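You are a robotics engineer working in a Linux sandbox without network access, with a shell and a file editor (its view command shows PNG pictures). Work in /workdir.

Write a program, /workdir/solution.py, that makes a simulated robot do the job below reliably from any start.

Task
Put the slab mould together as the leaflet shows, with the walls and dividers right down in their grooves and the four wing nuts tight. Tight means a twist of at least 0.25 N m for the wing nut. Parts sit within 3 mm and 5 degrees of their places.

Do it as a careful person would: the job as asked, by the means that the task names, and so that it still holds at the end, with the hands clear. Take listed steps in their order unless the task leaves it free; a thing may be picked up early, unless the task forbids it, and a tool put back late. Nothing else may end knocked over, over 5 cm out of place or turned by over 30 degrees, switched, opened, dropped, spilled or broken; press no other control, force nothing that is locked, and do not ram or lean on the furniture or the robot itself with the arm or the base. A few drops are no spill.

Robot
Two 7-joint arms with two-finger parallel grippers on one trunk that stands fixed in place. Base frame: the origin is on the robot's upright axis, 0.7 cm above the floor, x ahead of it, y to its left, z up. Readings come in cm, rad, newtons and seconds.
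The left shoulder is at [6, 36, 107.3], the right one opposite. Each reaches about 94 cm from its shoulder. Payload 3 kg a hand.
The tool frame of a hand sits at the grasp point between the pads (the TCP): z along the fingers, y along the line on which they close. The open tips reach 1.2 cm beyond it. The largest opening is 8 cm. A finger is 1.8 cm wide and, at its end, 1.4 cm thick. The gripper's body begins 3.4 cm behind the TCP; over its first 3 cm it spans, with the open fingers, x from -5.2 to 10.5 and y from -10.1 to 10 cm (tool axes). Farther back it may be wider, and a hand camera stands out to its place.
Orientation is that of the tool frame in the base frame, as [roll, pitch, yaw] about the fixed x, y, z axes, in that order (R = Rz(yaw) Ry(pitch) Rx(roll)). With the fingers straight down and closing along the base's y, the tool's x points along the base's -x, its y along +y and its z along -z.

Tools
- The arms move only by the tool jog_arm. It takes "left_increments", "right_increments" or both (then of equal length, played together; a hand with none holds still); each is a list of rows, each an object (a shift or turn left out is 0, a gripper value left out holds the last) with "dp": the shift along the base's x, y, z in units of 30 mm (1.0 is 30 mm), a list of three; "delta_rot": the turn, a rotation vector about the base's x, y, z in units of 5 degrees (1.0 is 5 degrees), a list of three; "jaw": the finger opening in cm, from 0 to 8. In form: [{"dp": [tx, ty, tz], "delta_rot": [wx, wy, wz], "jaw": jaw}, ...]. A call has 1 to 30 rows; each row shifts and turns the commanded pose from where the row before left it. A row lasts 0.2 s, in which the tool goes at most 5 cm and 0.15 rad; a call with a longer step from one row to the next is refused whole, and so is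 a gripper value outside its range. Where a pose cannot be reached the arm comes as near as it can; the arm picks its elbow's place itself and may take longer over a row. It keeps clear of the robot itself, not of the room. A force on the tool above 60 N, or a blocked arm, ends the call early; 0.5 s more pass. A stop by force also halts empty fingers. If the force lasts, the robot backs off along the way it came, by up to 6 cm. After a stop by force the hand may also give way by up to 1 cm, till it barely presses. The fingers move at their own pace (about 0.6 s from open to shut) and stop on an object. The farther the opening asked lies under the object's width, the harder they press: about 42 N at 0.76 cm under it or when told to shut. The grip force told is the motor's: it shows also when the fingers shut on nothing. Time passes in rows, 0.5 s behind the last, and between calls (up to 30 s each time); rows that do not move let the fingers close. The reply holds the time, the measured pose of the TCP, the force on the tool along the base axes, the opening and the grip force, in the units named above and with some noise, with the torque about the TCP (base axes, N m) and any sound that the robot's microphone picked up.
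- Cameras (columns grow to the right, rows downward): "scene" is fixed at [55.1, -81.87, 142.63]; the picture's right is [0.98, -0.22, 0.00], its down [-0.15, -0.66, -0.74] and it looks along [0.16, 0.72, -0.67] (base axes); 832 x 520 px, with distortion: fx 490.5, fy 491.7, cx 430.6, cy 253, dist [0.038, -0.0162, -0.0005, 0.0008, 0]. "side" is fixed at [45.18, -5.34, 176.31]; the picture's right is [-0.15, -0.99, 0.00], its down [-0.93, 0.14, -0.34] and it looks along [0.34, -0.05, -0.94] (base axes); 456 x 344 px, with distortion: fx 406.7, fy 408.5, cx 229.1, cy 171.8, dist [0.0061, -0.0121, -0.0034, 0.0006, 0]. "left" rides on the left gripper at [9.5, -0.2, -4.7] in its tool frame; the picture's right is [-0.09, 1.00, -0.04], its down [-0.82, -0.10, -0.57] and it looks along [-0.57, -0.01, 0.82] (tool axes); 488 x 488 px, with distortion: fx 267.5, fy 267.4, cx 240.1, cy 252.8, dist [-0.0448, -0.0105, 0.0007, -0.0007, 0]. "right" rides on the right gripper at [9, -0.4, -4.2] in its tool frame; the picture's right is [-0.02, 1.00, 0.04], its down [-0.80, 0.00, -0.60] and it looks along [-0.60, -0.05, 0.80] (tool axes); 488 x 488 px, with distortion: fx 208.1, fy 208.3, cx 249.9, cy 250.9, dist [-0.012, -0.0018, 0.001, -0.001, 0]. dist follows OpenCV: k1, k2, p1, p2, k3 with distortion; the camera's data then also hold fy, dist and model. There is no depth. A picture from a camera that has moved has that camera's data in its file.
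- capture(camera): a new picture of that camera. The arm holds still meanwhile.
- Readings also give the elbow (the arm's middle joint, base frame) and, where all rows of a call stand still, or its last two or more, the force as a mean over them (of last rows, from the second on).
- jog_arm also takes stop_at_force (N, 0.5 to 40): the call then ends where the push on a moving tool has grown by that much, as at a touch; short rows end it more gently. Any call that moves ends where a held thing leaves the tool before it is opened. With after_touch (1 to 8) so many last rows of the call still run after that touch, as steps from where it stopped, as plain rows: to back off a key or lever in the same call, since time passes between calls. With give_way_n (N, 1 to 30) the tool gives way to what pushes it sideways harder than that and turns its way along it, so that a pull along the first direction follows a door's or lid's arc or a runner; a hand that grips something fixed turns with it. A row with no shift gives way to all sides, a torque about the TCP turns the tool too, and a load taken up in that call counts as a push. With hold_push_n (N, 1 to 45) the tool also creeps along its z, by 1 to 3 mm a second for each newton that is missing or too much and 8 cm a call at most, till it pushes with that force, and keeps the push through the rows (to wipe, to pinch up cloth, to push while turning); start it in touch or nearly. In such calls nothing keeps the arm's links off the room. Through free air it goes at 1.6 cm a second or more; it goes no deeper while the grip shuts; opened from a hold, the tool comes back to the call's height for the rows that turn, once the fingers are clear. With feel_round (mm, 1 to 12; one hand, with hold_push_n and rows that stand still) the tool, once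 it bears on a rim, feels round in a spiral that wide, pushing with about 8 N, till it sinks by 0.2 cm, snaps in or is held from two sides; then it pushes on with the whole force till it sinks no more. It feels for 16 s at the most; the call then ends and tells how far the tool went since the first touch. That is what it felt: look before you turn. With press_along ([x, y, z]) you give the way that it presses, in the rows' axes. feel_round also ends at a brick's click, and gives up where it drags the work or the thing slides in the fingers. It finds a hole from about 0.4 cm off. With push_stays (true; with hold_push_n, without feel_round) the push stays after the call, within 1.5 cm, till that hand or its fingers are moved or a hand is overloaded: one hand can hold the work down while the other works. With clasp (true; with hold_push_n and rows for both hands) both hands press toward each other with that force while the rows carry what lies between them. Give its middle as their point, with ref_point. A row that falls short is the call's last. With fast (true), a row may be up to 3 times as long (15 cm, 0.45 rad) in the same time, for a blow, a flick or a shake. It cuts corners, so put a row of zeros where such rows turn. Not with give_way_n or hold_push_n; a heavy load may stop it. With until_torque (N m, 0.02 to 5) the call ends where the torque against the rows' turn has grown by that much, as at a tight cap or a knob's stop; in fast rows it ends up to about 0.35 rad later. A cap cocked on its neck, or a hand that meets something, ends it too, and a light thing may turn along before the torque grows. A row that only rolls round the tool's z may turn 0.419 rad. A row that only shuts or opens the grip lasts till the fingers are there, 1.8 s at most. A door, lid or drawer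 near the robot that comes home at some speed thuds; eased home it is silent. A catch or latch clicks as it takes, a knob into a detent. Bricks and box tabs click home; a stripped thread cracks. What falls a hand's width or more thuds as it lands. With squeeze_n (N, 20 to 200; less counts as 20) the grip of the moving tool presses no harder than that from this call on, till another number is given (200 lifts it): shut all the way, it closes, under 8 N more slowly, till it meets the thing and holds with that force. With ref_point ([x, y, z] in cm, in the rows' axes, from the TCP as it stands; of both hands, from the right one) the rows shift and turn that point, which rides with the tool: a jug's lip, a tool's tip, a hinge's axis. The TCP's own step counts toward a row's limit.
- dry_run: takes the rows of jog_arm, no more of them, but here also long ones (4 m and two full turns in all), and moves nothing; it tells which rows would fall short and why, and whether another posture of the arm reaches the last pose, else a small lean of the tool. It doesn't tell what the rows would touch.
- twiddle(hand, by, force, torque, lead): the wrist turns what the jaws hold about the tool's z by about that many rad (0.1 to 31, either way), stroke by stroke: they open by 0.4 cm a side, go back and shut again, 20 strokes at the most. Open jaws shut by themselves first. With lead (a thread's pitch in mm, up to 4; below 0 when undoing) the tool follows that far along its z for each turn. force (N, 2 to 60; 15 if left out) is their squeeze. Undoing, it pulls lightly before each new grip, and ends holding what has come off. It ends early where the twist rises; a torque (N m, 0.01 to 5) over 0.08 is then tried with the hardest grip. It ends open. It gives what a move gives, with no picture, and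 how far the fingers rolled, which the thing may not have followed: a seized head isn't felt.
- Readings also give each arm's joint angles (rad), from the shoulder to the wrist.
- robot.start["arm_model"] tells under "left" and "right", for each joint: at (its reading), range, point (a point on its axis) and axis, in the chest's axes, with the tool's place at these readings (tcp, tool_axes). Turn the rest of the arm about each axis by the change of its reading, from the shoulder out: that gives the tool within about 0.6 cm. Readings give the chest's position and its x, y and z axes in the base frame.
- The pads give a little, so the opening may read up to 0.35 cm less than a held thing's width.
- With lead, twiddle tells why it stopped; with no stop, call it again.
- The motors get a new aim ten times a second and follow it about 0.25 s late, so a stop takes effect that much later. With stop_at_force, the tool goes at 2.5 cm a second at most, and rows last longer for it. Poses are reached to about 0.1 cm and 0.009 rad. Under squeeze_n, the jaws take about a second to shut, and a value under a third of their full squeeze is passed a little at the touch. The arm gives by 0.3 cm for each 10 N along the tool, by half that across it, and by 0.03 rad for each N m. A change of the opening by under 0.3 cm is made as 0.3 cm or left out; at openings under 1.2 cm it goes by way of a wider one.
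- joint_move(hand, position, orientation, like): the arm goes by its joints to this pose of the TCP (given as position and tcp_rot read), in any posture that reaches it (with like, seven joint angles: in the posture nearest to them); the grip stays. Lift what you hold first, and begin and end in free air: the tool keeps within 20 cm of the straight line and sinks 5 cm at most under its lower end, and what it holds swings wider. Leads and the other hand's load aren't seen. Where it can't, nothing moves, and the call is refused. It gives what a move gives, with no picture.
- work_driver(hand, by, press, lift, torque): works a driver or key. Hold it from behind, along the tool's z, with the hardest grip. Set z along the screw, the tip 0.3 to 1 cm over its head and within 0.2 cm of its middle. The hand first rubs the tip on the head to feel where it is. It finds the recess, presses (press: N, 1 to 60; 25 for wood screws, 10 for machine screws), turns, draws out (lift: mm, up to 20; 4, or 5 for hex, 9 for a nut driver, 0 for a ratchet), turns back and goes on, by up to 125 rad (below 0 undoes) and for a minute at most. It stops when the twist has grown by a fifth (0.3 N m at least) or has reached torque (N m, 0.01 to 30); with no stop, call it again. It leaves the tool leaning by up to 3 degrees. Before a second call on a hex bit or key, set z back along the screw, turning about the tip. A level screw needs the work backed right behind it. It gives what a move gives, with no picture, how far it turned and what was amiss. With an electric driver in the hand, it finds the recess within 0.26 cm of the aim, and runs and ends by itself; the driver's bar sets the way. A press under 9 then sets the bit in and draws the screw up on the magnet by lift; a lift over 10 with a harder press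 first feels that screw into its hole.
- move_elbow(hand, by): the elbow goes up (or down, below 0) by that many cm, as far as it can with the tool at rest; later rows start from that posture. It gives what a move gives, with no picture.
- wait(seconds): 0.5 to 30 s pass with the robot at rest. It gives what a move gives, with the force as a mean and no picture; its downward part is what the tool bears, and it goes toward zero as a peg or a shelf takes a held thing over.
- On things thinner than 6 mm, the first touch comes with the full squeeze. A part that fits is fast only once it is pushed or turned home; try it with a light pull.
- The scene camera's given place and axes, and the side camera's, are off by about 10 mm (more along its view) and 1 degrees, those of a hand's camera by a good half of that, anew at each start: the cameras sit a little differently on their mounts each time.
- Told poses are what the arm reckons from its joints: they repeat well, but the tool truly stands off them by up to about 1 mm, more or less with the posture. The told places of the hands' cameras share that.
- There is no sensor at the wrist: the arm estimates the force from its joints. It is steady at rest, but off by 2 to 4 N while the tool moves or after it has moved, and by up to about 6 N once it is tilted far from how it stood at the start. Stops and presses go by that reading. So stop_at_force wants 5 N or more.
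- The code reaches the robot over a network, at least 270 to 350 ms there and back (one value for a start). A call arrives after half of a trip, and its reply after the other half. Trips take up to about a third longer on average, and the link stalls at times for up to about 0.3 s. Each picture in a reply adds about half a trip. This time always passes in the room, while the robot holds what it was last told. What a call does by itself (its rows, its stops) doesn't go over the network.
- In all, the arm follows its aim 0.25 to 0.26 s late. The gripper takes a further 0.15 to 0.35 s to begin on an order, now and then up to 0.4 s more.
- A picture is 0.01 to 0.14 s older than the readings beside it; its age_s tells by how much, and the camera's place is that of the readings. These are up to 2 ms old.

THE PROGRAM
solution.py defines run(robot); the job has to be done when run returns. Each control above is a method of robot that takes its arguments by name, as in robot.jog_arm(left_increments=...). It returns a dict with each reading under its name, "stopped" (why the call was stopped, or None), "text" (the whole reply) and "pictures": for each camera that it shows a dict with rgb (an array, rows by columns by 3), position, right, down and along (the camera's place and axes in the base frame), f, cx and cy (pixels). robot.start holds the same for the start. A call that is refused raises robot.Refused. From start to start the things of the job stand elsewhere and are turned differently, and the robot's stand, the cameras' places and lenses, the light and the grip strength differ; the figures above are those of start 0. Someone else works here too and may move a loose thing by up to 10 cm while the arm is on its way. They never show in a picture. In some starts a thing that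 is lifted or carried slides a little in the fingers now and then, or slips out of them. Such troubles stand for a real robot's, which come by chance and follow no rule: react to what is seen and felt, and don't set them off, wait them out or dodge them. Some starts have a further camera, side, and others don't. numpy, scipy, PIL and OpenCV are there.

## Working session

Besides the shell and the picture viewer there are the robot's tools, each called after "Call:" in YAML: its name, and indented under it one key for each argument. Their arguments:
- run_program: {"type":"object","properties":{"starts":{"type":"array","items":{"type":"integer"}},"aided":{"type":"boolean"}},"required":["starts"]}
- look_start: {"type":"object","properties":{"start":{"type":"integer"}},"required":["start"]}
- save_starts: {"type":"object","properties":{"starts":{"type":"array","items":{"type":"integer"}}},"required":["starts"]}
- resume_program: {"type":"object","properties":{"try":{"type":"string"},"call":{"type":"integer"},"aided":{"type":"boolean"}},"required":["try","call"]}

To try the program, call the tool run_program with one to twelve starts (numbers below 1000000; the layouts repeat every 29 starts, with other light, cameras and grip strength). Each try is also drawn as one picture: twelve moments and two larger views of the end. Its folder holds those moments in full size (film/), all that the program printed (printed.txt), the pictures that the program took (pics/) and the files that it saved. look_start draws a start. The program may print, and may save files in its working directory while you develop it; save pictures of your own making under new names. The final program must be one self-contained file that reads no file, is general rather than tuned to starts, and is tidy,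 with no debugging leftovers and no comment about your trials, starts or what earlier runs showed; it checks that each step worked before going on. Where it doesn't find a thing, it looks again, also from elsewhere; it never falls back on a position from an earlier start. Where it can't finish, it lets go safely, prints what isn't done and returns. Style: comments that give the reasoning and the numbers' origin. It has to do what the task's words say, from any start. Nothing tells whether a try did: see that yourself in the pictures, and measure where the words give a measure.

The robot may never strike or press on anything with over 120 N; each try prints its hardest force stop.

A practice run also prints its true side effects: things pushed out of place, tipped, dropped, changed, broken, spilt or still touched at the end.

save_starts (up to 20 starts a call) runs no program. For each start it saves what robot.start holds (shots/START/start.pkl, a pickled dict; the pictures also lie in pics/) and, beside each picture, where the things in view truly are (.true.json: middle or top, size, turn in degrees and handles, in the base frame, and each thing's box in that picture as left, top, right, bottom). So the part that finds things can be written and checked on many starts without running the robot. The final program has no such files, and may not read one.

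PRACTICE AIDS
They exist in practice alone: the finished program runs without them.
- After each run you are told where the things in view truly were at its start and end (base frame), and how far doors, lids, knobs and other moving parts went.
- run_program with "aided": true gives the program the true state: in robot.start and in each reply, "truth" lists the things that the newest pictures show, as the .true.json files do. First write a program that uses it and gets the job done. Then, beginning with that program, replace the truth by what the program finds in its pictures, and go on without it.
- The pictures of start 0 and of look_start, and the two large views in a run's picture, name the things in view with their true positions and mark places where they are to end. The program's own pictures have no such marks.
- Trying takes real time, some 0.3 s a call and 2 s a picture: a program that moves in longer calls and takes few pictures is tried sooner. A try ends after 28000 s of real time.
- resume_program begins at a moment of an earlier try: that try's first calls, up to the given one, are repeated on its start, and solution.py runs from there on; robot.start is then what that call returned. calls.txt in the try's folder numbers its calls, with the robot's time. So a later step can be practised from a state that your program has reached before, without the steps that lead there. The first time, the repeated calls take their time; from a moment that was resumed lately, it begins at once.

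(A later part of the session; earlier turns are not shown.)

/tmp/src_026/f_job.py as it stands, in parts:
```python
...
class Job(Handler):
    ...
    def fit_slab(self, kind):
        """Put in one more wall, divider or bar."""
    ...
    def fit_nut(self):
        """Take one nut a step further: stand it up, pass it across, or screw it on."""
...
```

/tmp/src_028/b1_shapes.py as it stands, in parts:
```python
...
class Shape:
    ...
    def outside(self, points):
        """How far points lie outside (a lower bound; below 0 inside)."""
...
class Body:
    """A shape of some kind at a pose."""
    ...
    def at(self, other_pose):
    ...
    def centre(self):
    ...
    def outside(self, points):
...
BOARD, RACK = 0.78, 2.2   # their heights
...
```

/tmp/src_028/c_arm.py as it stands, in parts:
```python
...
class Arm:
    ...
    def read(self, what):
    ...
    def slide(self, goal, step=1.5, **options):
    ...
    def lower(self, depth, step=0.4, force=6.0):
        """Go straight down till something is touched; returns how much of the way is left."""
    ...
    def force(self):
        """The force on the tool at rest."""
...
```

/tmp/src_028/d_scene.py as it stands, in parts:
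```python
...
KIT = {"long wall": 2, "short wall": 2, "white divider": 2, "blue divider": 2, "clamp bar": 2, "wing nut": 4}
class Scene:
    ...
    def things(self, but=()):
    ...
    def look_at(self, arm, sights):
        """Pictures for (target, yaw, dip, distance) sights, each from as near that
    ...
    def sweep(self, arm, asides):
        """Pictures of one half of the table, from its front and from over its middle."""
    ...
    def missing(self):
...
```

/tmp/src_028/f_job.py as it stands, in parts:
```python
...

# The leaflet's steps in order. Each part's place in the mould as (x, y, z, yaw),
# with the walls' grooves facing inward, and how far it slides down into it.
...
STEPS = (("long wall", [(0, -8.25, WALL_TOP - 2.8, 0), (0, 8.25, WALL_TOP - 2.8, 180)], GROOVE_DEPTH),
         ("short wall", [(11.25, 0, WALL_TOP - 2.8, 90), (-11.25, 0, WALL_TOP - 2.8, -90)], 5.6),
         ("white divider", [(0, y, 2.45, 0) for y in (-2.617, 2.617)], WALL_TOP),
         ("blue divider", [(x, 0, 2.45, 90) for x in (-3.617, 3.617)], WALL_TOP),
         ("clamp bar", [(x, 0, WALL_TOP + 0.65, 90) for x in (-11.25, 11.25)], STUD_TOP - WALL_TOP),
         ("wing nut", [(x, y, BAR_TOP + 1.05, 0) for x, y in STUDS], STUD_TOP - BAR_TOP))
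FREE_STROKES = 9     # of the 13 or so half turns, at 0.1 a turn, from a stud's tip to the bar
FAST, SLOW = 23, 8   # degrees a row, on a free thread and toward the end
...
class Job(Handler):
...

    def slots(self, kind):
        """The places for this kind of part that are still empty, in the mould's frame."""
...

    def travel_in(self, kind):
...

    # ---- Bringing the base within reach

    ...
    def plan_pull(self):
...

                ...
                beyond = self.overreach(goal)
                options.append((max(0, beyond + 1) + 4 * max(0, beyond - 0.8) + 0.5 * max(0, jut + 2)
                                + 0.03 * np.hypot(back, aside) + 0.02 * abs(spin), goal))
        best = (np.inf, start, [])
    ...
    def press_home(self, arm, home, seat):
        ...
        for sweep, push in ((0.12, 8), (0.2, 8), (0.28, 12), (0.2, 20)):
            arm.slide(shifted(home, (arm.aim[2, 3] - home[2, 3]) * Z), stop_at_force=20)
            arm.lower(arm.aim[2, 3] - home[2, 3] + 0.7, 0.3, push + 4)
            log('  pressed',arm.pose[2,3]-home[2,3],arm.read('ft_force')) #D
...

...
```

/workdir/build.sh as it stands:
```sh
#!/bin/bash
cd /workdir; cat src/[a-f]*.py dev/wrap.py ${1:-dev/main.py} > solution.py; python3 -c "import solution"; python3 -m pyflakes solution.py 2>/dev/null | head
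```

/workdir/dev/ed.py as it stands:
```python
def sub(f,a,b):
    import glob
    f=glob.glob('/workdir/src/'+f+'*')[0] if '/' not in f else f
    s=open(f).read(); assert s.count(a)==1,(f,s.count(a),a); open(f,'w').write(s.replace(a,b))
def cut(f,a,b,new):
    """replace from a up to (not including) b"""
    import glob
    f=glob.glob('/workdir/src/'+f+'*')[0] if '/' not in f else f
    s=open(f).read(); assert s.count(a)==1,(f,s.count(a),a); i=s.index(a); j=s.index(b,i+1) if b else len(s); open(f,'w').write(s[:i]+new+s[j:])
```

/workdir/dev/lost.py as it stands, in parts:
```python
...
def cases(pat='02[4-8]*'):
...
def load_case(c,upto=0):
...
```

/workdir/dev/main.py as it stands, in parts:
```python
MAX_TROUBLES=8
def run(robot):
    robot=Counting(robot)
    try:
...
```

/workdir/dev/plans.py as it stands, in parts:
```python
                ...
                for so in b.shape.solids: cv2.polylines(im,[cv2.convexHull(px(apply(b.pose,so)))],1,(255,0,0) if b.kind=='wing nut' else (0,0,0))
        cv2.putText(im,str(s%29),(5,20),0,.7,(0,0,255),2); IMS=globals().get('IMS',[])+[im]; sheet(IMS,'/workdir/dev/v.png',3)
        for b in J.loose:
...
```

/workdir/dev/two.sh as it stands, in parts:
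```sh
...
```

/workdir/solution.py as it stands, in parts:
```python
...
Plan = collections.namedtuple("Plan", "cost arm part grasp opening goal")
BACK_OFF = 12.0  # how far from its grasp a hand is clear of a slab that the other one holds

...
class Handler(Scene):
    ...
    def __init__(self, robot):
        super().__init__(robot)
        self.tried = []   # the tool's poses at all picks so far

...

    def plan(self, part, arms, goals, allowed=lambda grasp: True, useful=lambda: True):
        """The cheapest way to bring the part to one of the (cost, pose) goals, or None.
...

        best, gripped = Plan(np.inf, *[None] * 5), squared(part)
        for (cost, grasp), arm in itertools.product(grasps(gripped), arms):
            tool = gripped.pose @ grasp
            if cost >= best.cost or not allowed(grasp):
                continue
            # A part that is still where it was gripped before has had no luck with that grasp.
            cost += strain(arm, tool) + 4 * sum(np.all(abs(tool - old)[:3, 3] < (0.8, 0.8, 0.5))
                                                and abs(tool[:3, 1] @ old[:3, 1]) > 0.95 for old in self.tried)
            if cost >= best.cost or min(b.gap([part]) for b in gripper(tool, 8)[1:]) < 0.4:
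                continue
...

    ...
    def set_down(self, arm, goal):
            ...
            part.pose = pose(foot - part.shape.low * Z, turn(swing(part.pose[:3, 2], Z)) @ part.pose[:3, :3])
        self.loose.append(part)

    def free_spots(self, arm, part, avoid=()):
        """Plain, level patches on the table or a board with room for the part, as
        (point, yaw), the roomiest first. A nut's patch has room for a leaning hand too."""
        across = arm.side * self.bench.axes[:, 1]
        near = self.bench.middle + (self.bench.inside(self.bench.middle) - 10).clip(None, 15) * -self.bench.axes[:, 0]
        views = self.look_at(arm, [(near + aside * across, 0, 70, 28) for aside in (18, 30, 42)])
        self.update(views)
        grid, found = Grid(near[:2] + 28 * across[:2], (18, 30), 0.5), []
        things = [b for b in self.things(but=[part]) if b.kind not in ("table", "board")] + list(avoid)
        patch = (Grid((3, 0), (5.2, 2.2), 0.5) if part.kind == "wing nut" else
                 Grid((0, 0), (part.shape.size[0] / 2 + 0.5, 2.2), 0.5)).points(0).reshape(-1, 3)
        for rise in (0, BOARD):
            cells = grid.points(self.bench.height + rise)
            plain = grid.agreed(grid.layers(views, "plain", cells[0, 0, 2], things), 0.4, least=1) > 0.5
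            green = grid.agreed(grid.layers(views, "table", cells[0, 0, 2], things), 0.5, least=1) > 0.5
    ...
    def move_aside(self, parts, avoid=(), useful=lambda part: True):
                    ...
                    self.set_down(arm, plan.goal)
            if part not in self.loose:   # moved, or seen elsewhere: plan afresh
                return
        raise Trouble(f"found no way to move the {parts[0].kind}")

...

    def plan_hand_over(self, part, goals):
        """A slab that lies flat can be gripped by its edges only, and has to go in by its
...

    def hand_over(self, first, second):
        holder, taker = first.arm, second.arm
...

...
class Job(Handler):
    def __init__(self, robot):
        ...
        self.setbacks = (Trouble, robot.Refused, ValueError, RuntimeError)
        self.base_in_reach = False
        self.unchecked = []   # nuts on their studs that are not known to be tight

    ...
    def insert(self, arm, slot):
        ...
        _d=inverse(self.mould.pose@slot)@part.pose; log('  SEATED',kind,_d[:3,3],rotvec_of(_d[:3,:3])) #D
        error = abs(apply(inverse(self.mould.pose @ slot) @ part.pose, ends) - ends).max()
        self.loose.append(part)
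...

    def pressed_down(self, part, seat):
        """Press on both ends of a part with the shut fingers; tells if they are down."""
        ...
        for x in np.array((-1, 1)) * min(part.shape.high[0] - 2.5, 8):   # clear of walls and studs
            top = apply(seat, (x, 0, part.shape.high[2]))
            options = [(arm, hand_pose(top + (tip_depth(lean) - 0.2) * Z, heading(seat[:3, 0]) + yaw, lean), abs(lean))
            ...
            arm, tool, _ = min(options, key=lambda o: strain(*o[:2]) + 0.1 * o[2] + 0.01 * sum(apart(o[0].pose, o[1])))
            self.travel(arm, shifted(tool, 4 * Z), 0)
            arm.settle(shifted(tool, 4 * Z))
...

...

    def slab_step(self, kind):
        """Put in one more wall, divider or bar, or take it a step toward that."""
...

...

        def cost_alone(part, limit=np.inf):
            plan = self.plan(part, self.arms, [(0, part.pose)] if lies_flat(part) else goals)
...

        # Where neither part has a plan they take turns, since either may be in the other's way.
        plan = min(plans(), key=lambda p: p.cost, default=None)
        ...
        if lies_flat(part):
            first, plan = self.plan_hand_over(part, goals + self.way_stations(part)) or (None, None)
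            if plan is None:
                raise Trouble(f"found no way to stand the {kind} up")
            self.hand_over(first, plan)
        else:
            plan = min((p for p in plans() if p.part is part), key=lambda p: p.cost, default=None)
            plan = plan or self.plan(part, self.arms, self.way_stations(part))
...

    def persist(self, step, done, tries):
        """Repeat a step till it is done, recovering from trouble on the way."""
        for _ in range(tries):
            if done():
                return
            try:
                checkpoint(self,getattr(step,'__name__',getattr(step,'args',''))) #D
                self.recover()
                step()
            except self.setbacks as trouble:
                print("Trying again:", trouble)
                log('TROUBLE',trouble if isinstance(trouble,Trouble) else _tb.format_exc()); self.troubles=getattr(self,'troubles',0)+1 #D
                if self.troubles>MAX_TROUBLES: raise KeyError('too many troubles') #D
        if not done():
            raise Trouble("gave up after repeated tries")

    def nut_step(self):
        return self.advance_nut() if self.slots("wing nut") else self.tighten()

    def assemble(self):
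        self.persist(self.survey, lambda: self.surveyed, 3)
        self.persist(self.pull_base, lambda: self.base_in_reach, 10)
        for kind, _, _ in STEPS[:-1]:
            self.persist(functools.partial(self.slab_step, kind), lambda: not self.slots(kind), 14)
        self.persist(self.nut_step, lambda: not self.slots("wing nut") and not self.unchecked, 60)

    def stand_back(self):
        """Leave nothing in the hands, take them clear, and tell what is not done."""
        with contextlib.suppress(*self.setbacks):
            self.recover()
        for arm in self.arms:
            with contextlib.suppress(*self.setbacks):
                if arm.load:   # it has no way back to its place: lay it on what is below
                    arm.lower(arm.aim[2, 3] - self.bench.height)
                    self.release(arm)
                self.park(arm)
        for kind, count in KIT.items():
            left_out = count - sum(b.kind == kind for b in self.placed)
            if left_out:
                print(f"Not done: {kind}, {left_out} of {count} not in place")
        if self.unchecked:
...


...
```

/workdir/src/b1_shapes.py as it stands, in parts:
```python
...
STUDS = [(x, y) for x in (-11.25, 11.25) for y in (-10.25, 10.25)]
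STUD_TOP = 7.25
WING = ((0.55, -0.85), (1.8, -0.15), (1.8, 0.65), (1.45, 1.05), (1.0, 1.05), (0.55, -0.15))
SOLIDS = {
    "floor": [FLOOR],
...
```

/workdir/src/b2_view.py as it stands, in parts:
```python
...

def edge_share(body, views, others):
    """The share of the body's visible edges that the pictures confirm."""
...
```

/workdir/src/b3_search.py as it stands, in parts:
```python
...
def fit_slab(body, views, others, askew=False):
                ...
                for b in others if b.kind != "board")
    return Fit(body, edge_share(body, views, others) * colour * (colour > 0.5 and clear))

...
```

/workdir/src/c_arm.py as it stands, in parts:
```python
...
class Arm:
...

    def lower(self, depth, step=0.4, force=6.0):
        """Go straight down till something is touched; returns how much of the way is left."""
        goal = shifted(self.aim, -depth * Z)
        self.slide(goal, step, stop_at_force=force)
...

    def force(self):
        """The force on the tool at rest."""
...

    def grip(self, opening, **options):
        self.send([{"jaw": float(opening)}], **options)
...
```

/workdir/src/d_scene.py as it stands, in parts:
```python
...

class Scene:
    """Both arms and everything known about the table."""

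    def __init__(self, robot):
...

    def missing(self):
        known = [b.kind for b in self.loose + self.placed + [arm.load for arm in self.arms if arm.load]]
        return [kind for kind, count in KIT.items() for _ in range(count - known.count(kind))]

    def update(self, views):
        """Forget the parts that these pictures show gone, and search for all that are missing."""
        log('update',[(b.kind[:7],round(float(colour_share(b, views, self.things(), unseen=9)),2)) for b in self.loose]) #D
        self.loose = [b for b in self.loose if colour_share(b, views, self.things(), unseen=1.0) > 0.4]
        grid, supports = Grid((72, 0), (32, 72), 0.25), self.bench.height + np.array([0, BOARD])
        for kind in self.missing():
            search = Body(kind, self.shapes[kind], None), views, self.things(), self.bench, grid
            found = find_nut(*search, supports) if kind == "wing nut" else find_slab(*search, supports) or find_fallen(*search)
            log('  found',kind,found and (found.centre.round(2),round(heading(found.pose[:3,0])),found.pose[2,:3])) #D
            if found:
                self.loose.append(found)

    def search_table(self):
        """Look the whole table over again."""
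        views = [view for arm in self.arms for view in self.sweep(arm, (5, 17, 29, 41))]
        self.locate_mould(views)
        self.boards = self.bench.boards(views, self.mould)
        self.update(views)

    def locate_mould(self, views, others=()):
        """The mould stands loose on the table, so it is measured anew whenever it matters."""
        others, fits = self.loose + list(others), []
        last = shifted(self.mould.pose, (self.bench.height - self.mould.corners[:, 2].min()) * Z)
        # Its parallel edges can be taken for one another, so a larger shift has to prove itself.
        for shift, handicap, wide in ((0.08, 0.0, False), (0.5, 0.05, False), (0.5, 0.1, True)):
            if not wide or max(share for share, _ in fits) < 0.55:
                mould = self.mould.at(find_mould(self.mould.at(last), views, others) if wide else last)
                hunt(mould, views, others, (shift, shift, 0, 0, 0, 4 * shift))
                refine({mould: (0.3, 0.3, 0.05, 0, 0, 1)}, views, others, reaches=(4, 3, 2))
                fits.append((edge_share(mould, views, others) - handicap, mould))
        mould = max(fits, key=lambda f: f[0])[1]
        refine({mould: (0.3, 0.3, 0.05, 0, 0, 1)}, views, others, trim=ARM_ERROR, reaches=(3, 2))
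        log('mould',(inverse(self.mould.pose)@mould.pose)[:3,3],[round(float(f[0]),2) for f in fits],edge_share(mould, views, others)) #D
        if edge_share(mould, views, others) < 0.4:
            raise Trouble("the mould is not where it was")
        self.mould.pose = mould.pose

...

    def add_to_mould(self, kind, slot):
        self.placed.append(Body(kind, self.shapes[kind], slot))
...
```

```bash
cd /workdir && python3 - <<'EOF'
import glob,re,numpy as np
v=[]
for f in sorted(glob.glob('runs/02[0-8]*/log.txt')):
    L=open(f).read().split('\n'); cp=''
    for i,l in enumerate(L):
        if 'CHECKPOINT' in l: cp=l
        m=re.search(r'slab fit \[.*?\] (\S+) (\S+)',l)
        if m:
            x=max(float(m[1]),float(m[2])); v.append(x)
            if x<.5:
                nxt=[k[:110] for k in L[i+1:i+8] if 'grip' in k or 'TROUBLE' in k][:1]
                print(f[5:18],cp[8:50],'%.2f'%x,nxt)
print(len(v),np.percentile(v,[5,10,25,50]))
EOF
```

```text
028_start147/ HECKPOINT 692 ('clamp bar',) cpu 315 0.00 ['1841.0 TROUBLE found no way to stand the clamp bar up']
028_start147/ HECKPOINT 716 ('clamp bar',) cpu 424 0.00 ['1938.4 TROUBLE found no way to stand the clamp bar up']
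028_start147/ HECKPOINT 740 ('clamp bar',) cpu 532 0.00 ['2036.0 TROUBLE found no way to stand the clamp bar up']
028_start147/ HECKPOINT 764 ('clamp bar',) cpu 638 0.00 ['2132.8 TROUBLE found no way to stand the clamp bar up']
028_start147/ HECKPOINT 788 ('clamp bar',) cpu 743 0.00 ['2229.6 TROUBLE found no way to stand the clamp bar up']
028_start148/ HECKPOINT 93 ('long wall',) cpu 33 0.38 [' 455.9 TROUBLE found no way to move the long wall']
028_start148/ HECKPOINT 273 ('long wall',) cpu 1223 0.49 ['1245.2 TROUBLE found no way to move the long wall']
028_start148/ HECKPOINT 309 ('long wall',) cpu 1503 0.47 ['1441.9 TROUBLE found no way to move the long wall']
028_start148/ HECKPOINT 309 ('long wall',) cpu 1503 0.48 ['1441.9 TROUBLE found no way to move the long wall']
028_start148/ HECKPOINT 345 ('long wall',) cpu 1775 0.49 ['1638.9 TROUBLE found no way to move the long wall']
028_start150/ HECKPOINT 190 ('long wall',) cpu 340 0.18 [' 681.4   left -0.01 grip 0.00 span 1.11 dz 0.04 [0.7 0.5 0.3]']
028_start150/ HECKPOINT 202 ('long wall',) cpu 342 0.21 [' 714.7   left 0.06 grip 0.00 span 1.11 dz 0.09 [ 0.5 -0.8  1.4]']
028_start150/ HECKPOINT 217 ('long wall',) cpu 344 0.00 [' 742.2 TROUBLE the long wall has moved']
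028_start151/ HECKPOINT 310 ('short wall',) cpu 162 0.16 [' 882.7 TROUBLE the short wall has moved']
028_start151/ HECKPOINT 470 ('blue divider',) cpu 215 0.01 []
028_start151/ HECKPOINT 693 ('clamp bar',) cpu 349 0.00 ['1995.1   left 0.01 grip 1.21 span 2.11 dz -0.03 [ 0.5 -1.3  0.1]']
028_start151/ HECKPOINT 740 ('clamp bar',) cpu 374 0.28 ['2014.2 TROUBLE the clamp bar has moved']
028_start162/ HECKPOINT 337 ('white divider',) cpu 141 0.00 ['1046.4 TROUBLE found no way to move the white divider']
028_start162/ HECKPOINT 337 ('white divider',) cpu 141 0.00 ['1046.4 TROUBLE found no way to move the white divider']
028_start162/ HECKPOINT 391 ('white divider',) cpu 176 0.00 []
028_start162/ HECKPOINT 409 ('white divider',) cpu 193 0.42 []
028_start162/ HECKPOINT 425 ('white divider',) cpu 223 0.00 ['1328.5 TROUBLE found no way to move the white divider']
028_start162/ HECKPOINT 425 ('white divider',) cpu 223 0.00 ['1328.5 TROUBLE found no way to move the white divider']
028_start162/ HECKPOINT 477 ('white divider',) cpu 260 0.00 []
028_start162/ HECKPOINT 497 ('white divider',) cpu 277 0.00 []
028_start162/ HECKPOINT 551 ('white divider',) cpu 323 0.22 ['1681.0   left -0.00 grip 0.00 span 0.38 dz 0.00 [ 0.7  0.3 -0.2]']
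028_start162/ HECKPOINT 605 ('white divider',) cpu 358 0.00 ['1861.9 TROUBLE found no way to move the white divider']
028_start162/ HECKPOINT 605 ('white divider',) cpu 358 0.00 ['1861.9 TROUBLE found no way to move the white divider']
028_start162/ HECKPOINT 657 ('white divider',) cpu 396 0.22 ['1916.2 TROUBLE found no way to move the white divider']
028_start162/ HECKPOINT 657 ('white divider',) cpu 396 0.00 ['1916.2 TROUBLE found no way to move the white divider']
028_start163/ HECKPOINT 563 ('white divider',) cpu 468 0.00 ['1765.8   left 0.05 grip 0.38 span 0.39 dz 0.05 [ 0.4 -0.3 -0.5]']
238 [0.     0.262  0.7225 0.83  ]
```

```bash
cd /workdir && cat > /tmp/e2.py <<'EOF'
exec(open('/workdir/dev/ed.py').read())
import re
f=open('/workdir/src/f_job.py').read()
steps=f[f.index("# The leaflet's steps in order."):f.index('FREE_STROKES =')]
slots=f[f.index("    def slots(self, kind):"):f.index('    # ---- Bringing the base within reach')]
sub('f_',steps,''); sub('f_',slots,'')
cut('d_','KIT = {','\n\nclass Scene',steps+'KIT = {kind: len(places) for kind, places, _ in STEPS}\n')
cut('d_','    def missing(self):','    def add_to_mould',slots+'''    def missing(self):
        known = [b.kind for b in self.loose + self.placed + [arm.load for arm in self.arms if arm.load]]
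        return [kind for kind, count in KIT.items() for _ in range(count - known.count(kind))]

    def find(self, kind, views):
        """A part of this kind that is not known yet, or None."""
        thing, others = Body(kind, self.shapes[kind], None), self.things()
        search = thing, views, others, self.bench, Grid((72, 0), (32, 72), 0.25), self.bench.height + np.array([0, BOARD])
        if kind == "wing nut":
            return find_nut(*search)
        best = find_standing(*search)
        if self.surveyed or not best.body:   # it may have been dropped, even part way into its place
            begun = [self.mould.pose @ slot @ pose(rise * Z) for slot in self.slots(kind)
                     for rise in np.arange(0, self.travel_in(kind), 1.4)]
            for place in fallen_poses(thing, views, others, self.bench) + begun:
                body, share = fit_slab(thing.at(place), views, others, askew=True)
                if share - 0.1 > max(best.share, CREDIBLE):   # with more freedom it fits more easily
                    best = Fit(body, share - 0.1)
        log('  fit',kind,best.share) #D
        return best.body and right_way_round(best.body, views, others)

    def update(self, views):
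        """Forget the parts that these pictures show gone, and search for all that are missing."""
        log('update',[(b.kind[:7],round(float(colour_share(b, views, self.things(), unseen=9)),2)) for b in self.loose]) #D
        self.loose = [b for b in self.loose if colour_share(b, views, self.things(), unseen=1.0) > 0.4]
        for kind in self.missing():
            found = views and self.find(kind, views)
            log('  found',kind,found and (found.centre.round(2),round(heading(found.pose[:3,0])),found.pose[2,:3])) #D
            if found:
                self.loose.append(found)

    def refit(self, slab, views):
        """Bring a known slab's pose up to date; returns whether the pictures show it there."""
        plain, tilted = (fit_slab(slab, views, self.things(but=[slab]), askew) for askew in (False, True))
        # A tilt that was not known before has to prove itself.
        best = tilted if tilted.share > plain.share + 0.1 * (slab.pose[2, 2] > 0.9999) else plain
        log('slab fit',(inverse(slab.pose)@best.body.pose)[:3,3],plain.share,tilted.share,best.body.pose[2,:3],slab.kind) #D
        if best.share > CREDIBLE:
            slab.pose = best.body.pose
        return best.share > CREDIBLE

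    def search_table(self):
        """Look the whole table over again."""
        views = [view for arm in self.arms for view in self.sweep(arm, (5, 17, 29, 41))]
        self.locate_mould(views)
        self.boards = self.bench.boards(views, self.mould)
        for part in self.loose:
            if part.kind != "wing nut":   # what fell may have knocked it
                self.refit(part, views)
        self.update(views)

    def footroom(self, base):
        """How far within the table's edge each foot stands, with the base at this pose."""
        return self.bench.inside(apply(base, FEET * self.shapes["base"].scale))

    def locate_mould(self, views, others=()):
        """The mould stands loose on the table, so it is measured anew whenever it matters."""
        others, fits, last = self.loose + list(others), [], self.mould.pose
        # Where a foot has gone over the table's edge, the base dips by a degree or two.
        tilt = 0.3 * (self.footroom(last).min() < 1)
        if not tilt:
            last = shifted(last, (self.bench.height - self.mould.shape.low[2] - last[2, 3]) * Z)
        doubt = (0.3, 0.3, 0.05, tilt, tilt, 1)
        # Its parallel edges can be taken for one another, so a larger shift has to prove itself.
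        for shift, handicap, wide in ((0.08, 0.0, False), (0.5, 0.05, False), (0.5, 0.1, True)):
            if not wide or max(share for share, _ in fits) < 0.55:
                mould = self.mould.at(find_mould(self.mould.at(last), views, others) if wide else last)
                hunt(mould, views, others, (shift, shift, shift * tilt, 8 * shift * tilt, 8 * shift * tilt, 4 * shift))
                refine({mould: doubt}, views, others, reaches=(4, 3, 2))
                fits.append((edge_share(mould, views, others) - handicap, mould))
        mould = max(fits, key=lambda f: f[0])[1]
        refine({mould: doubt}, views, others, trim=ARM_ERROR, reaches=(3, 2))
        log('mould',(inverse(self.mould.pose)@mould.pose)[:3,3],[round(float(f[0]),2) for f in fits],edge_share(mould, views, others),*(['tilt',np.degrees(mould.pose[:2,2]),mould.centre[2]+mould.shape.low[2]-self.bench.height] if tilt else [])) #D
        if edge_share(mould, views, others) < 0.4:
            raise Trouble("the mould is not where it was")
        self.mould.pose = mould.pose

    def inspect(self, arm, part):
        """Look at a loose part from near by, and forget it if it is not there."""
        yaw = wrapped(2 * heading(part.pose[:3, 0])) / 2
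        if part.kind == "wing nut":
            sights = [(part.centre, arm.side * way, dip, 18) for way, dip in ((30, 60), (-30, 85), (-100, 60))]
        else:
            distance = 12 + 0.45 * part.shape.size[0]
            sights = [(part.centre, yaw + arm.side * way, dip, distance) for way, dip in ((0, 62), (-90, 92), (-90, 66))]
        views = self.look_at(arm, sights)
        if len(views) > 1 and part.kind != "wing nut" and not self.refit(part, views):
            self.loose.remove(part)
        self.update(views)
        if len(views) > 1 and part.kind == "wing nut" and part in self.loose:
            found, merit = fit_nut(part, part.centre, views, self.things(but=[part]))
            log('nut fit',merit,merit>0 and (found.centre-part.centre,found.pose[2,:3])) #D
            part.pose = found.pose if merit > 0.5 else part.pose

''')
sub('b1','''STUD_TOP = 7.25
''','''STUD_TOP = 7.25
FEET = np.array([(x, y, -2.25) for x in (-13.0, 13.0) for y in (-9.75, 9.75)])
''')
sub('f_','''+ 0.5 * max(0, jut + 2)
                                + 0.03''','''+ 0.5 * max(0, jut + 2)
                                + 0.4 * (self.footroom(goal) < 0.3).sum() + 0.03''')
sub('c_','''    def lower(self, depth, step=0.4, force=6.0):
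        """Go straight down till something is touched; returns how much of the way is left."""
        goal = shifted(self.aim, -depth * Z)''','''    def lower(self, depth, step=0.4, force=6.0, up=Z):
        """Go straight down till something is touched; returns how much of the way is left."""
        goal = shifted(self.aim, -depth * up)''')
cut('c_','    def force(self):','    def grip','')
sub('f_','''            arm.slide(shifted(home, (arm.aim[2, 3] - home[2, 3]) * Z), stop_at_force=20)
            arm.lower(arm.aim[2, 3] - home[2, 3] + 0.7, 0.3, push + 4)''','''            arm.slide(shifted(home, (arm.aim[2, 3] - home[2, 3]) * seat[:3, 2]), stop_at_force=20)
            arm.lower(arm.aim[2, 3] - home[2, 3] + 0.7, 0.3, push + 4, seat[:3, 2])''')
EOF
python3 /tmp/e2.py; grep -n "\.force()" src/*; ./build.sh; cat > dev/tlost.py <<'EOF'
exec(open('/workdir/dev/lost.py').read().split("if __name__")[0])
C=cases(); idx=eval(sys.argv[2]) if len(sys.argv)>2 else range(len(C))
for i in list(idx)[int(sys.argv[1])::2]:
    c=C[i]; J,views=load_case(c); kind=c[2]; LG=[]; log=lambda *a:LG.append(a)
    t=time.time()
    J.locate_mould(views)
    for p in J.loose:
        if p.kind!='wing nut':
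            b=p.pose; ok=J.refit(p,views)
            if apart(b,p.pose)[0]>.3 or not ok: print('    refit',p.kind,np.round(apart(b,p.pose),1),np.round(LG[-1][2:4],2))
    J.update(views)
    print(i,c[0][4:],kind,[('%.2f'%a[2],b[1],b[2] and (b[2][0].round(1),b[2][2].round(2))) for a,b in zip(LG,LG[1:]) if a[0]=='  fit'],J.missing(),'%.0fs'%(time.time()-t),flush=True)
EOF
dev/two.sh dev/tlost.py '(0,2,4,6,7,8,9,24,26,32,34,40,47,20,21,22)'
```

```text
0 start117 long wall [('0.71', 'long wall', (([76.1, 28.5, 77.5]), ([-0.,  1.,  0.])))] [] 19s
    refit clamp bar [0. 0.] [0. 0.]
4 start146 clamp bar [('0.83', 'clamp bar', (([ 70. , -43.7,  76. ]), ([0., 0., 1.]))), ('0.80', 'clamp bar', (([ 68.9, -47. ,  75.9]), ([0., 0., 1.])))] [] 24s
    refit clamp bar [1.8 1.8] [0.65 0.  ]
7 start147 clamp bar [('0.44', 'clamp bar', (([75.6, -2.6, 80. ]), ([-0.02, -0.59,  0.81])))] [] 17s
    refit long wall [ 0.3 10.8] [0.45 0.77]
9 start148 long wall [('0.56', 'long wall', (([75.1, 30.4, 77. ]), ([ 0.  , -0.41,  0.91])))] [] 18s
26 start155 short wall [('0.71', 'short wall', (([65.4, 18.9, 78.6]), ([0.03, 0.04, 1.  ])))] [] 20s
34 start160 clamp bar [('0.65', 'clamp bar', (([65. , -2.9, 81.9]), ([ 0.  , -0.06,  1.  ])))] [] 19s
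47 start163 white divider [('0.81', 'white divider', (([61.5,  3.6, 78.5]), ([ 0.26,  0.96, -0.05])))] [] 20s
21 start151 clamp bar [('0.79', 'clamp bar', (([ 82.2, -37.2,  75. ]), ([ 0., -1.,  0.])))] [] 17s
2 start146 short wall [('0.77', 'short wall', (([80.4, 16.2, 77.5]), ([-0.  ,  1.  ,  0.01])))] [] 20s
6 start147 blue divider [('0.71', 'blue divider', (([ 79.1, -28.7,  76.6]), ([ 0.1 , -0.99,  0.01])))] [] 20s
8 start147 clamp bar [('0.63', 'clamp bar', (([ 68.6, -17. ,  82.5]), ([-0.  ,  0.04,  1.  ])))] [] 22s
24 start153 white divider [('0.48', 'white divider', (([61.4,  7.3, 80.7]), ([0.24, 0.01, 0.97])))] [] 21s
32 start160 short wall [('0.80', 'short wall', (([68.4,  7.9, 76.8]), ([-0.,  1.,  0.])))] ['wing nut'] 21s
40 start162 white divider [('0.70', 'white divider', (([ 74.4, -16.4,  74.5]), ([ 0.  ,  1.  , -0.01])))] [] 23s
20 start151 blue divider [('0.67', 'blue divider', (([ 78.7, -31.4,  75.5]), ([-0., -1., -0.])))] [] 18s
22 start151 clamp bar [('0.80', 'clamp bar', (([ 82. , -36.7,  75. ]), ([ 0.  , -1.  ,  0.02])))] [] 18s
```

```bash
cd /workdir && grep -n "clamp bar" runs/028_start147/log.txt | cut -c1-170 | head -14; cat > /tmp/t.py <<'EOF'
exec(open('/workdir/dev/lost.py').read().split("if __name__")[0])
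C=cases(); ims=[]
for i in (7,9,4,32,24,47):
    c=C[i]; J,views=load_case(c); log=lambda *a:0
    J.locate_mould(views)
    for p in J.loose:
        if p.kind!='wing nut': J.refit(p,views)
    J.update(views)
    pickle.dump(([(b.kind,b.pose) for b in J.loose],J.mould.pose),open('/tmp/case%d.pkl'%i,'wb'))
    B=[b for b in J.loose if b.kind==c[2]]; b=B[-1]
    v=max(views,key=lambda v:len(v.edges(b,J.things())[0])/np.linalg.norm(v.pose[:3,3]-b.centre))
    ims.append(overlay(v,B,J.things(),k=1,crop=(b.centre,150)))
sheet(ims,'/workdir/dev/v.png',3)
EOF
OMP_NUM_THREADS=1 python3 /tmp/t.py
```

```text
15: 139.2   found clamp bar (array([ 76.35, -44.36,  76.18]), 176, array([0., 0., 1.]))
16: 139.2   found clamp bar (array([ 76.11, -40.21,  76.21]), 172, array([0., 0., 1.]))
251:1075.3 CHECKPOINT 417 ('clamp bar',) cpu 175
256:1092.7 pick right clamp bar [ 75.1 -44.3  77.1] y-4 tilt0 off [1.34 0.   0.77] open 2.73 cost 7.73
261:1113.9 INJECT clamp bar 8 6.20
263:1120.8 TROUBLE the clamp bar slipped out of the fingers
264:1120.8 CHECKPOINT 433 ('clamp bar',) cpu 178
269:1207.2   fallen clamp bar 15 0.69
270:1207.2   found clamp bar (array([ 74.86, -39.77,  77.49]), 174, array([ 0.  , -0.05,  1.  ]))
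275:1249.9 pick right clamp bar [ 76.  -40.2  77. ] y-8 tilt0 off [-0.   -0.    0.77] open 3.61 cost 2.91
334:1412.8 TROUBLE the clamp bar does not go in
335:1412.8 CHECKPOINT 541 ('clamp bar',) cpu 233
340:1442.3   fallen clamp bar 15 0.50
341:1442.3   found clamp bar None
```

View /workdir/dev/v.png

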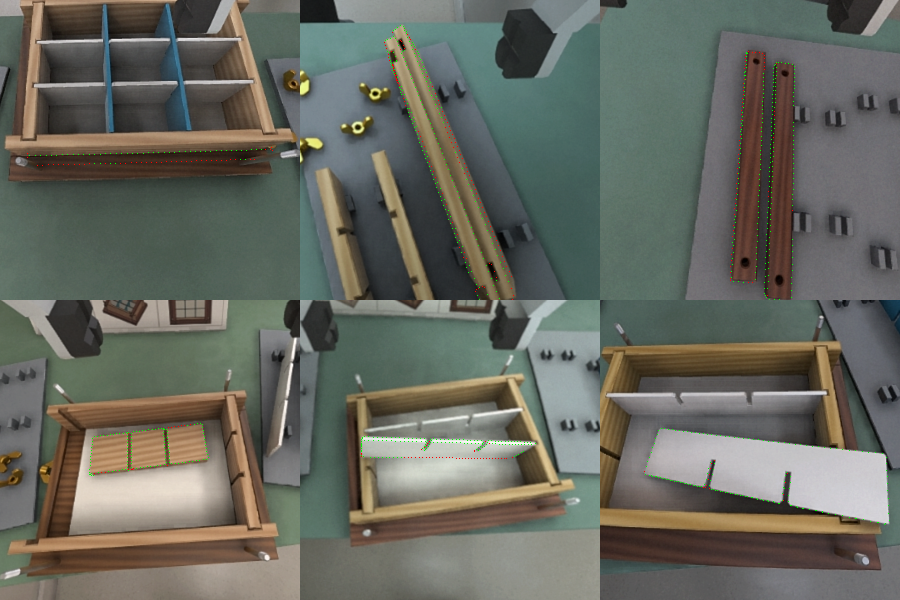

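```bash
cd /workdir && cat > /tmp/t.py <<'EOF'
exec(open('/workdir/dev/lost.py').read().split("if __name__")[0])
C=cases(); ims=[]
c=C[7]; J,views=load_case(c); log=lambda *a:0
L,J.mould.pose=pickle.load(open('/tmp/case7.pkl','rb')); J.loose=[Body(k,J.shapes[k],p) for k,p in L]
B=[b for b in J.loose if b.kind==c[2]]; print([b.centre for b in B])
b=B[0]
for v in sorted(views,key=lambda v:-len(v.edges(b,J.things())[0])/np.linalg.norm(v.pose[:3,3]-b.centre))[:3]:
    ims.append(overlay(v,B,J.things(),k=1,crop=(b.centre,160)))
sheet(ims,'/workdir/dev/v.png',3)
EOF
OMP_NUM_THREADS=1 python3 /tmp/t.py
```

```text
[array([ 74.883, -39.822,  77.449]), array([75.553, -2.558, 80.009])]
```

View /workdir/dev/v.png

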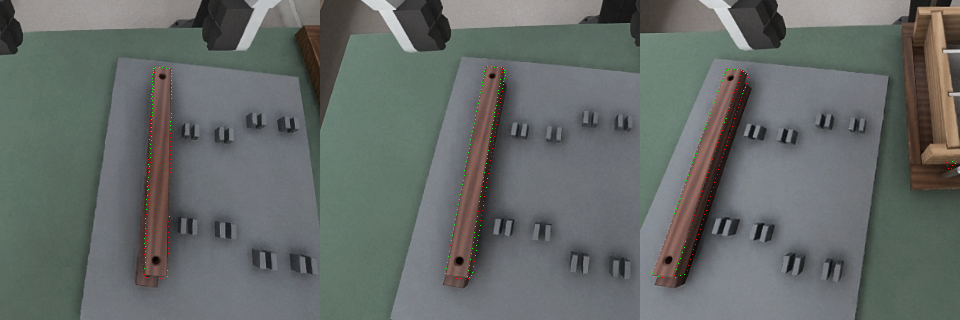

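```bash
cd /workdir && cat > /tmp/e3.py <<'EOF'
exec(open('/workdir/dev/ed.py').read())
cut('b2','def edge_share',None,'''def edge_share(body, views, others, explained=()):
    """The share of the body's visible edges that the pictures confirm. Edges that
    run right along an `explained` body prove nothing and are left out."""
    found = []
    for view in views:
        points, pixels, across, _ = view.edges(body, others)
        if len(pixels):
            offsets, strength = view.offsets(pixels, across, 3)
            own = np.all([np.ones(len(points))] + [b.outside(points) > 0.3 for b in explained], axis=0)
            found += list(((abs(offsets) < 1.0) & (strength > 0.2))[own])
    return sum(found) / (len(found) + 5)
''')
sub('b3','''    return Fit(body, edge_share(body, views, others) * colour * (colour > 0.5 and clear))''','''    share = edge_share(body, views, others, [b for b in others if b.kind == "base"])
    return Fit(body, share * colour * (colour > 0.5 and clear))''')
EOF
python3 /tmp/e3.py; ./build.sh; dev/two.sh dev/tlost.py '(7,8,24,26,32,34,47,25)'
```

```text
    refit clamp bar [1.8 1.8] [0.65 0.  ]
7 start147 clamp bar [('0.46', 'clamp bar', (([75.6, -2.6, 80. ]), ([-0.02, -0.59,  0.81])))] [] 18s
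24 start153 white divider [('0.48', 'white divider', (([61.4,  7.3, 80.7]), ([0.24, 0.01, 0.97])))] [] 22s
32 start160 short wall [('0.80', 'short wall', (([68.4,  7.9, 76.8]), ([-0.,  1.,  0.])))] ['wing nut'] 23s
47 start163 white divider [('0.80', 'white divider', (([61.5,  3.6, 78.5]), ([ 0.26,  0.96, -0.05])))] [] 20s
8 start147 clamp bar [('0.64', 'clamp bar', (([ 68.6, -17. ,  82.5]), ([-0.  ,  0.04,  1.  ])))] [] 24s
26 start155 short wall [('0.71', 'short wall', (([65.4, 18.9, 78.6]), ([0.03, 0.04, 1.  ])))] [] 20s
34 start160 clamp bar [('0.65', 'clamp bar', (([65. , -2.9, 81.9]), ([ 0.  , -0.06,  1.  ])))] [] 18s
25 start155 long wall [('0.79', 'long wall', (([79.5, 49.1, 76.6]), ([-0.  , -0.01,  1.  ])))] [] 20s
```

```bash
cd /workdir && cat > /tmp/e3.py <<'EOF'
exec(open('/workdir/dev/ed.py').read())
cut('b2','def edge_share',None,'''def edge_share(body, views, others, known=()):
    """The share of the body's visible edges that the pictures confirm. Those that
    fall on the edges of a `known` body prove nothing and are left out."""
    found = []
    for view in views:
        _, pixels, across, _ = view.edges(body, others)
        for other in known if len(pixels) else ():
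            _, its_pixels, its_across, _ = view.edges(other, others)
            ways = pixels[:, None] - its_pixels
            own = ~((np.linalg.norm(ways, axis=2) < 5) & (abs((ways * its_across).sum(2)) < 1.5)
                    & (abs(across @ its_across.T) > 0.97)).any(1)
            pixels, across = pixels[own], across[own]
        if len(pixels):
            offsets, strength = view.offsets(pixels, across, 3)
            found += list((abs(offsets) < 1.0) & (strength > 0.2))
    return sum(found) / (len(found) + 5)
''')
EOF
python3 /tmp/e3.py; ./build.sh; dev/two.sh dev/tlost.py '(7,8,24,26,32,34,47,25)'
```

```text
    refit clamp bar [1.8 1.8] [0.65 0.  ]
7 start147 clamp bar [('0.00', 'clamp bar', None)] ['clamp bar'] 19s
24 start153 white divider [('0.47', 'white divider', (([61.4,  7.3, 80.7]), ([0.24, 0.01, 0.97])))] [] 25s
32 start160 short wall [('0.80', 'short wall', (([68.4,  7.9, 76.8]), ([-0.,  1.,  0.])))] ['wing nut'] 25s
47 start163 white divider [('0.81', 'white divider', (([61.5,  3.6, 78.5]), ([ 0.26,  0.96, -0.05])))] [] 24s
8 start147 clamp bar [('0.60', 'clamp bar', (([ 68.6, -17. ,  82.5]), ([-0.  ,  0.04,  1.  ])))] [] 26s
26 start155 short wall [('0.70', 'short wall', (([65.4, 18.9, 78.6]), ([0.03, 0.04, 1.  ])))] [] 23s
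34 start160 clamp bar [('0.65', 'clamp bar', (([65. , -2.9, 81.9]), ([ 0.  , -0.06,  1.  ])))] [] 21s
25 start155 long wall [('0.79', 'long wall', (([79.5, 49.1, 76.6]), ([-0.  , -0.01,  1.  ])))] [] 22s
```

```bash
cd /workdir && cat > dev/cachelost.py <<'EOF'
exec(open('/workdir/dev/lost.py').read().split("if __name__")[0])
C=cases(); os.makedirs('/workdir/dev/cases',exist_ok=True)
for i in range(len(C))[int(sys.argv[1])::2]:
    c=C[i]; J,views=load_case(c); log=lambda *a:0
    try: J.locate_mould(views)
    except Trouble: print(i,'no mould'); continue
    for p in J.loose:
        if p.kind!='wing nut': J.refit(p,views)
    J.update(views)
    pickle.dump(([(b.kind,b.pose) for b in J.loose],J.mould.pose),open('/workdir/dev/cases/%s_%d.pkl'%c[:2],'wb'))
    if J.missing(): print(i,c[:3],J.missing())
EOF
cp solution.py /tmp/sol_a.py; (dev/two.sh dev/cachelost.py > /tmp/cache.out 2>&1 &) ; sleep 5
cat > /tmp/e4.py <<'EOF'
exec(open('/workdir/dev/ed.py').read())
sub('e_','''        best, gripped = Plan(np.inf, *[None] * 5), squared(part)
        for (cost, grasp), arm in itertools.product(grasps(gripped), arms):
            tool = gripped.pose @ grasp
            if cost >= best.cost or not allowed(grasp):
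                continue
            # A part that is still where it was gripped before has had no luck with that grasp.
            cost += strain(arm, tool) + 4 * sum(np.all(abs(tool - old)[:3, 3] < (0.8, 0.8, 0.5))
                                                and abs(tool[:3, 1] @ old[:3, 1]) > 0.95 for old in self.tried)
''','''        if self.buried(part):
            return None
        best, gripped = NO_PLAN, squared(part)
        for (cost, grasp), arm in itertools.product(grasps(gripped), arms):
            tool = gripped.pose @ grasp
            # A part that is still where it was gripped before has had no luck with that grasp.
            failures = sum(np.all(abs(tool - old)[:3, 3] < (0.8, 0.8, 0.5)) and abs(tool[:3, 1] @ old[:3, 1]) > 0.95
                           for old in self.tried)
            if cost >= best.cost or failures > 1 or not allowed(grasp):
                continue
            cost += strain(arm, tool) + 4 * failures
''')
sub('e_','''BACK_OFF = 12.0''','''NO_PLAN = Plan(np.inf, *[None] * 5)
BACK_OFF = 12.0''')
sub('e_',"# the tool's poses at all picks so far","# the tool's poses at the latest picks")
sub('e_','''    def plan(self, part, arms''','''    def buried(self, part):
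        """Whether a slab rests on the part and would come up with it."""
        lifted = part.at(shifted(part.pose, Z))
        return any(lifted.gap([b]) < min(-0.15, part.gap([b]) - 0.2)
                   for b in self.loose if b is not part and b.kind != "wing nut")

    def plan(self, part, arms''')
cut('e_','    def plan_hand_over','    def hand_over','''    def plan_taking(self, first, goals, way):
        """The plan by which the other hand, its camera facing this way along the part,
        takes the part from the first hand to a goal."""
        part, taker, opening = first.part, first.arm.other, first.part.shape.size[1] + 3.5
        holding, best = gripper(first.grasp, 8), NO_PLAN
        for cost, grasp in grasps(part.at(pose())):
            if cost < best.cost and way * grasp[0, 0] > 0 and all(b.gap(holding, 2) >= 2 for b in gripper(grasp, opening)):
                for extra, goal in goals:
                    total = cost + extra + strain(taker, goal @ grasp)
                    if total < best.cost and self.hand_gap(taker, goal @ grasp, opening - 2, part) > 0:
                        best = Plan(total, taker, part, grasp, opening, goal)
        return best

    def meeting_place(self, first, second):
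        """The part's pose, above the mould, at which both hands can hold it; or None."""
        options, tilt = [], turn(swing((first.grasp + second.grasp)[:3, 2], -Z))
        for x, y, yaw in itertools.product((52, 58, 64), (-10, 0, 10), range(0, 360, 15)):
            meeting = pose((x, y, self.mould.centre[2] + 17), turn(yaw * Z) @ tilt)
            tools = {plan.arm: [meeting @ plan.grasp @ pose(-back * Z) for back in (0, BACK_OFF)] for plan in (first, second)}
            cost = sum(strain(arm, tool) for arm in tools for tool in tools[arm])
            if cost < np.inf and all(self.clearance(arm, tool, 8) >= 2 for arm in tools for tool in tools[arm]):
                room = first.arm.room(tools[first.arm][0], tools[second.arm][1])
                options += [(cost - room + 0.1 * abs(y) + 0.1 * abs(x - 64), meeting)] * int(room > 3.2)
        log('meet',first.part.kind,first.cost,first.grasp[:3,3],second.cost,second.grasp[:3,3],len(options)) #D
        return min(options, key=lambda o: o[0], default=(0, None))[1]

    def plan_hand_over(self, part, goals):
        """A slab that lies flat can be gripped by its edges only, and has to go in by its
        faces. Returns one plan to bring it to where the hands meet, both canted by 45
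        degrees, and one for the other hand to take it on to a goal."""
        firsts = [self.plan(part, [arm], [(0, part.pose)], lambda grasp, way=way: way * grasp[0, 0] > 0)
                  for arm in self.arms for way in (-1, 1)]
        pairs = [(first, self.plan_taking(first, goals, way)) for first in firsts if first for way in (-1, 1)]
        for first, second in sorted(pairs, key=lambda pair: pair[0].cost + pair[1].cost):
            meeting = self.meeting_place(first, second) if second.arm else None
            if meeting is not None:
                return first._replace(goal=meeting), second
        raise Trouble(f"found no way to stand the {part.kind} up")

''')
sub('f_','''            first, plan = self.plan_hand_over(part, goals + self.way_stations(part)) or (None, None)
            if plan is None:
                raise Trouble(f"found no way to stand the {kind} up")
''','''            first, plan = self.plan_hand_over(part, goals + self.way_stations(part))
''')
sub('f_','''            if plan is None:
                self.move_aside([part])
                return
            self.pick(plan)''','''            if plan is None:
                if cost_to_lift(part) < np.inf or not self.shove(part, lambda: cost_to_lift(part)):
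                    self.move_aside([part])
                return
            self.pick(plan)''')
cut('f_','        def cost_alone','        # Where neither part','''        def cost_to_lift(part):
            return (self.plan(part, self.arms, [(0, part.pose)]) or NO_PLAN).cost

        def cost_alone(part, limit=np.inf):
            cost = cost_to_lift(part) if lies_flat(part) else (self.plan(part, self.arms, goals) or NO_PLAN).cost
            return cost if cost < limit else np.inf

''')
sub('f_','''        if part not in self.loose:
            return
        slabs =''','''        if part not in self.loose or any(self.accept(part, slot, sure=0) for slot in slots):
            return
        slabs =''')
cut('f_','''        error = abs(apply(inverse(self.mould.pose @ slot) @ part.pose, ends) - ends).max()''','    def pressed_down','''        self.loose.append(part)
        if not self.accept(part, slot, sure=0.25):   # these pictures are good to about 0.15
            raise Trouble(f"the {kind} is not in its place")

    def accept(self, part, slot, sure):
        """Count a loose part as in, if it is. Where it seems off by more than `sure`, touch
        decides: a part can be right down only in its grooves or on its studs."""
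        seat = self.mould.pose @ slot
        error = abs(apply(inverse(seat), part.corners) - part.shape.corners).max()
        if error > 0.8 or (error > sure and not self.pressed_down(part, seat)):
            return False
        self.loose.remove(part)
        self.add_to_mould(part.kind, slot)
        return True

''')
sub('f_','''    def slab_step(self, kind):''','''    def pinch(self, top, along):
        """Shut the fingers on the place where a wall's upper edge belongs, which sets it upright."""
        arm, tool = self.handiest(top - 1.2 * Z, along, lambda lean: 0)
        self.travel(arm, shifted(tool, 5 * Z), 4.5)
        arm.settle(shifted(tool, 5 * Z))
        if arm.lower(5) < 0.3:
            arm.grip(0.0)
            log('  pinched',arm.opening,arm.read('ft_force')) #D
            arm.grip(2.5)
        arm.lift(5)

    def check_long_walls(self):
        """Their grooves are so shallow that a knock can leave them leaning by 12 degrees,
        or throw them out. Returns whether they stand upright, and if not, sees to it."""
        arm, walls = self.nearest_arm(self.mould.centre), [b for b in self.placed if b.kind == "long wall"]
        along = wrapped(2 * heading(self.mould.pose[:3, 0]), about=-90 * arm.side) / 2
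        views = self.look_at(arm, [(self.mould.centre + 3 * Z, along + way, dip, 25) for way, dip in ((0, 60), (40, 85), (-40, 85))])
        self.locate_mould(views)
        for wall in walls:
            self.take_from_mould(wall)
            seat, top = self.mould.pose @ wall.pose, wall.shape.high * Z
            found, share = max((fit_slab(wall.at(seat @ pose(-top, turn(lean * X)) @ pose(top)), views, self.things(), lean != 0)
                                for lean in (0, -10, 10)), key=lambda fit: fit.share)
            error = apply(inverse(seat) @ found.pose, top) - top
            log('  WALL',error,share,len(views)) #D
            if share < CREDIBLE or abs(error).max() > 1.6:
                return False
            self.add_to_mould(wall.kind, wall.pose)
            if abs(error[1]) > 0.25:
                self.pinch(apply(seat, top), seat[:3, 0])
                return False
        return True

    def slab_step(self, kind):''')
cut('f_','''            top = apply(seat, (x, 0, part.shape.high[2]))''','            self.travel(arm, shifted(tool, 4 * Z), 0)','''            arm, tool = self.handiest(apply(seat, (x, 0, part.shape.high[2])), seat[:3, 0])
''')
sub('f_','''    def pressed_down''','''    def handiest(self, point, along):
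        """The arm and pose that best bring the fingertips to a point, closing across a line."""
        options = [(arm, hand_pose(point + (tip_depth(lean) - 0.2) * Z, heading(along) + yaw, lean), abs(lean))
                   for arm in self.arms for yaw in (0, 180) for lean in (0, -20, 20)]
        return min(options, key=lambda o: strain(*o[:2]) + 0.1 * o[2] + 0.01 * sum(apart(o[0].pose, o[1])))[:2]

    def pressed_down''')
sub('f_','self.handiest(top - 1.2 * Z, along, lambda lean: 0)','self.handiest(top - 2 * Z, along)')
cut('f_','    def persist','    def stand_back','''    def persist(self, step, done, tries):
        """Repeat a step till it is done, recovering from trouble on the way."""
        for attempt in range(tries):
            if done():
                return
            if attempt % 6 == 0:   # a grasp that failed may have been unlucky only
                self.tried.clear()
            try:
                checkpoint(self,(next((k for k in KIT if self.slots(k)),'tighten'),) if self.base_in_reach else step.__name__) #D
                self.recover()
                step()
            except self.setbacks as trouble:
                print("Trying again:", trouble)
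                self.walls_in_doubt = True
                log('TROUBLE',trouble if isinstance(trouble,Trouble) else _tb.format_exc()); self.troubles=getattr(self,'troubles',0)+1 #D
                if self.troubles>MAX_TROUBLES: raise KeyError('too many troubles') #D
        if not done():
            raise Trouble("gave up after repeated tries")

    def next_step(self):
        """Work on the first of the leaflet's steps that is not done."""
        kind = next((kind for kind in KIT if self.slots(kind)), None)
        if kind is None:
            self.tighten()
        elif kind == "wing nut":
            self.advance_nut()
        # A bar would clamp a leaning wall as it is.
        elif not self.placed or not (self.walls_in_doubt or kind == "clamp bar") or self.check_long_walls():
            self.walls_in_doubt = False
            self.slab_step(kind)

    def assemble(self):
        self.persist(self.survey, lambda: self.surveyed, 3)
        self.persist(self.pull_base, lambda: self.base_in_reach, 10)
        total = sum(KIT.values())
        for count in range(1, total + 1):
            self.persist(self.next_step, lambda count=count: len(self.placed) >= count, 16)
        self.persist(self.next_step, lambda: len(self.placed) == total and not self.unchecked, 40)

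''')
sub('f_','        self.base_in_reach = False\n','        self.base_in_reach = self.walls_in_doubt = False\n')
EOF
python3 /tmp/e4.py; ./build.sh; sleep 540; cat /tmp/cache.out; ls dev/cases | wc -l
```

```text
32 ('028_start160', 285, 'short wall') ['wing nut']
7 ('028_start147', 433, 'clamp bar') ['clamp bar']
48
```

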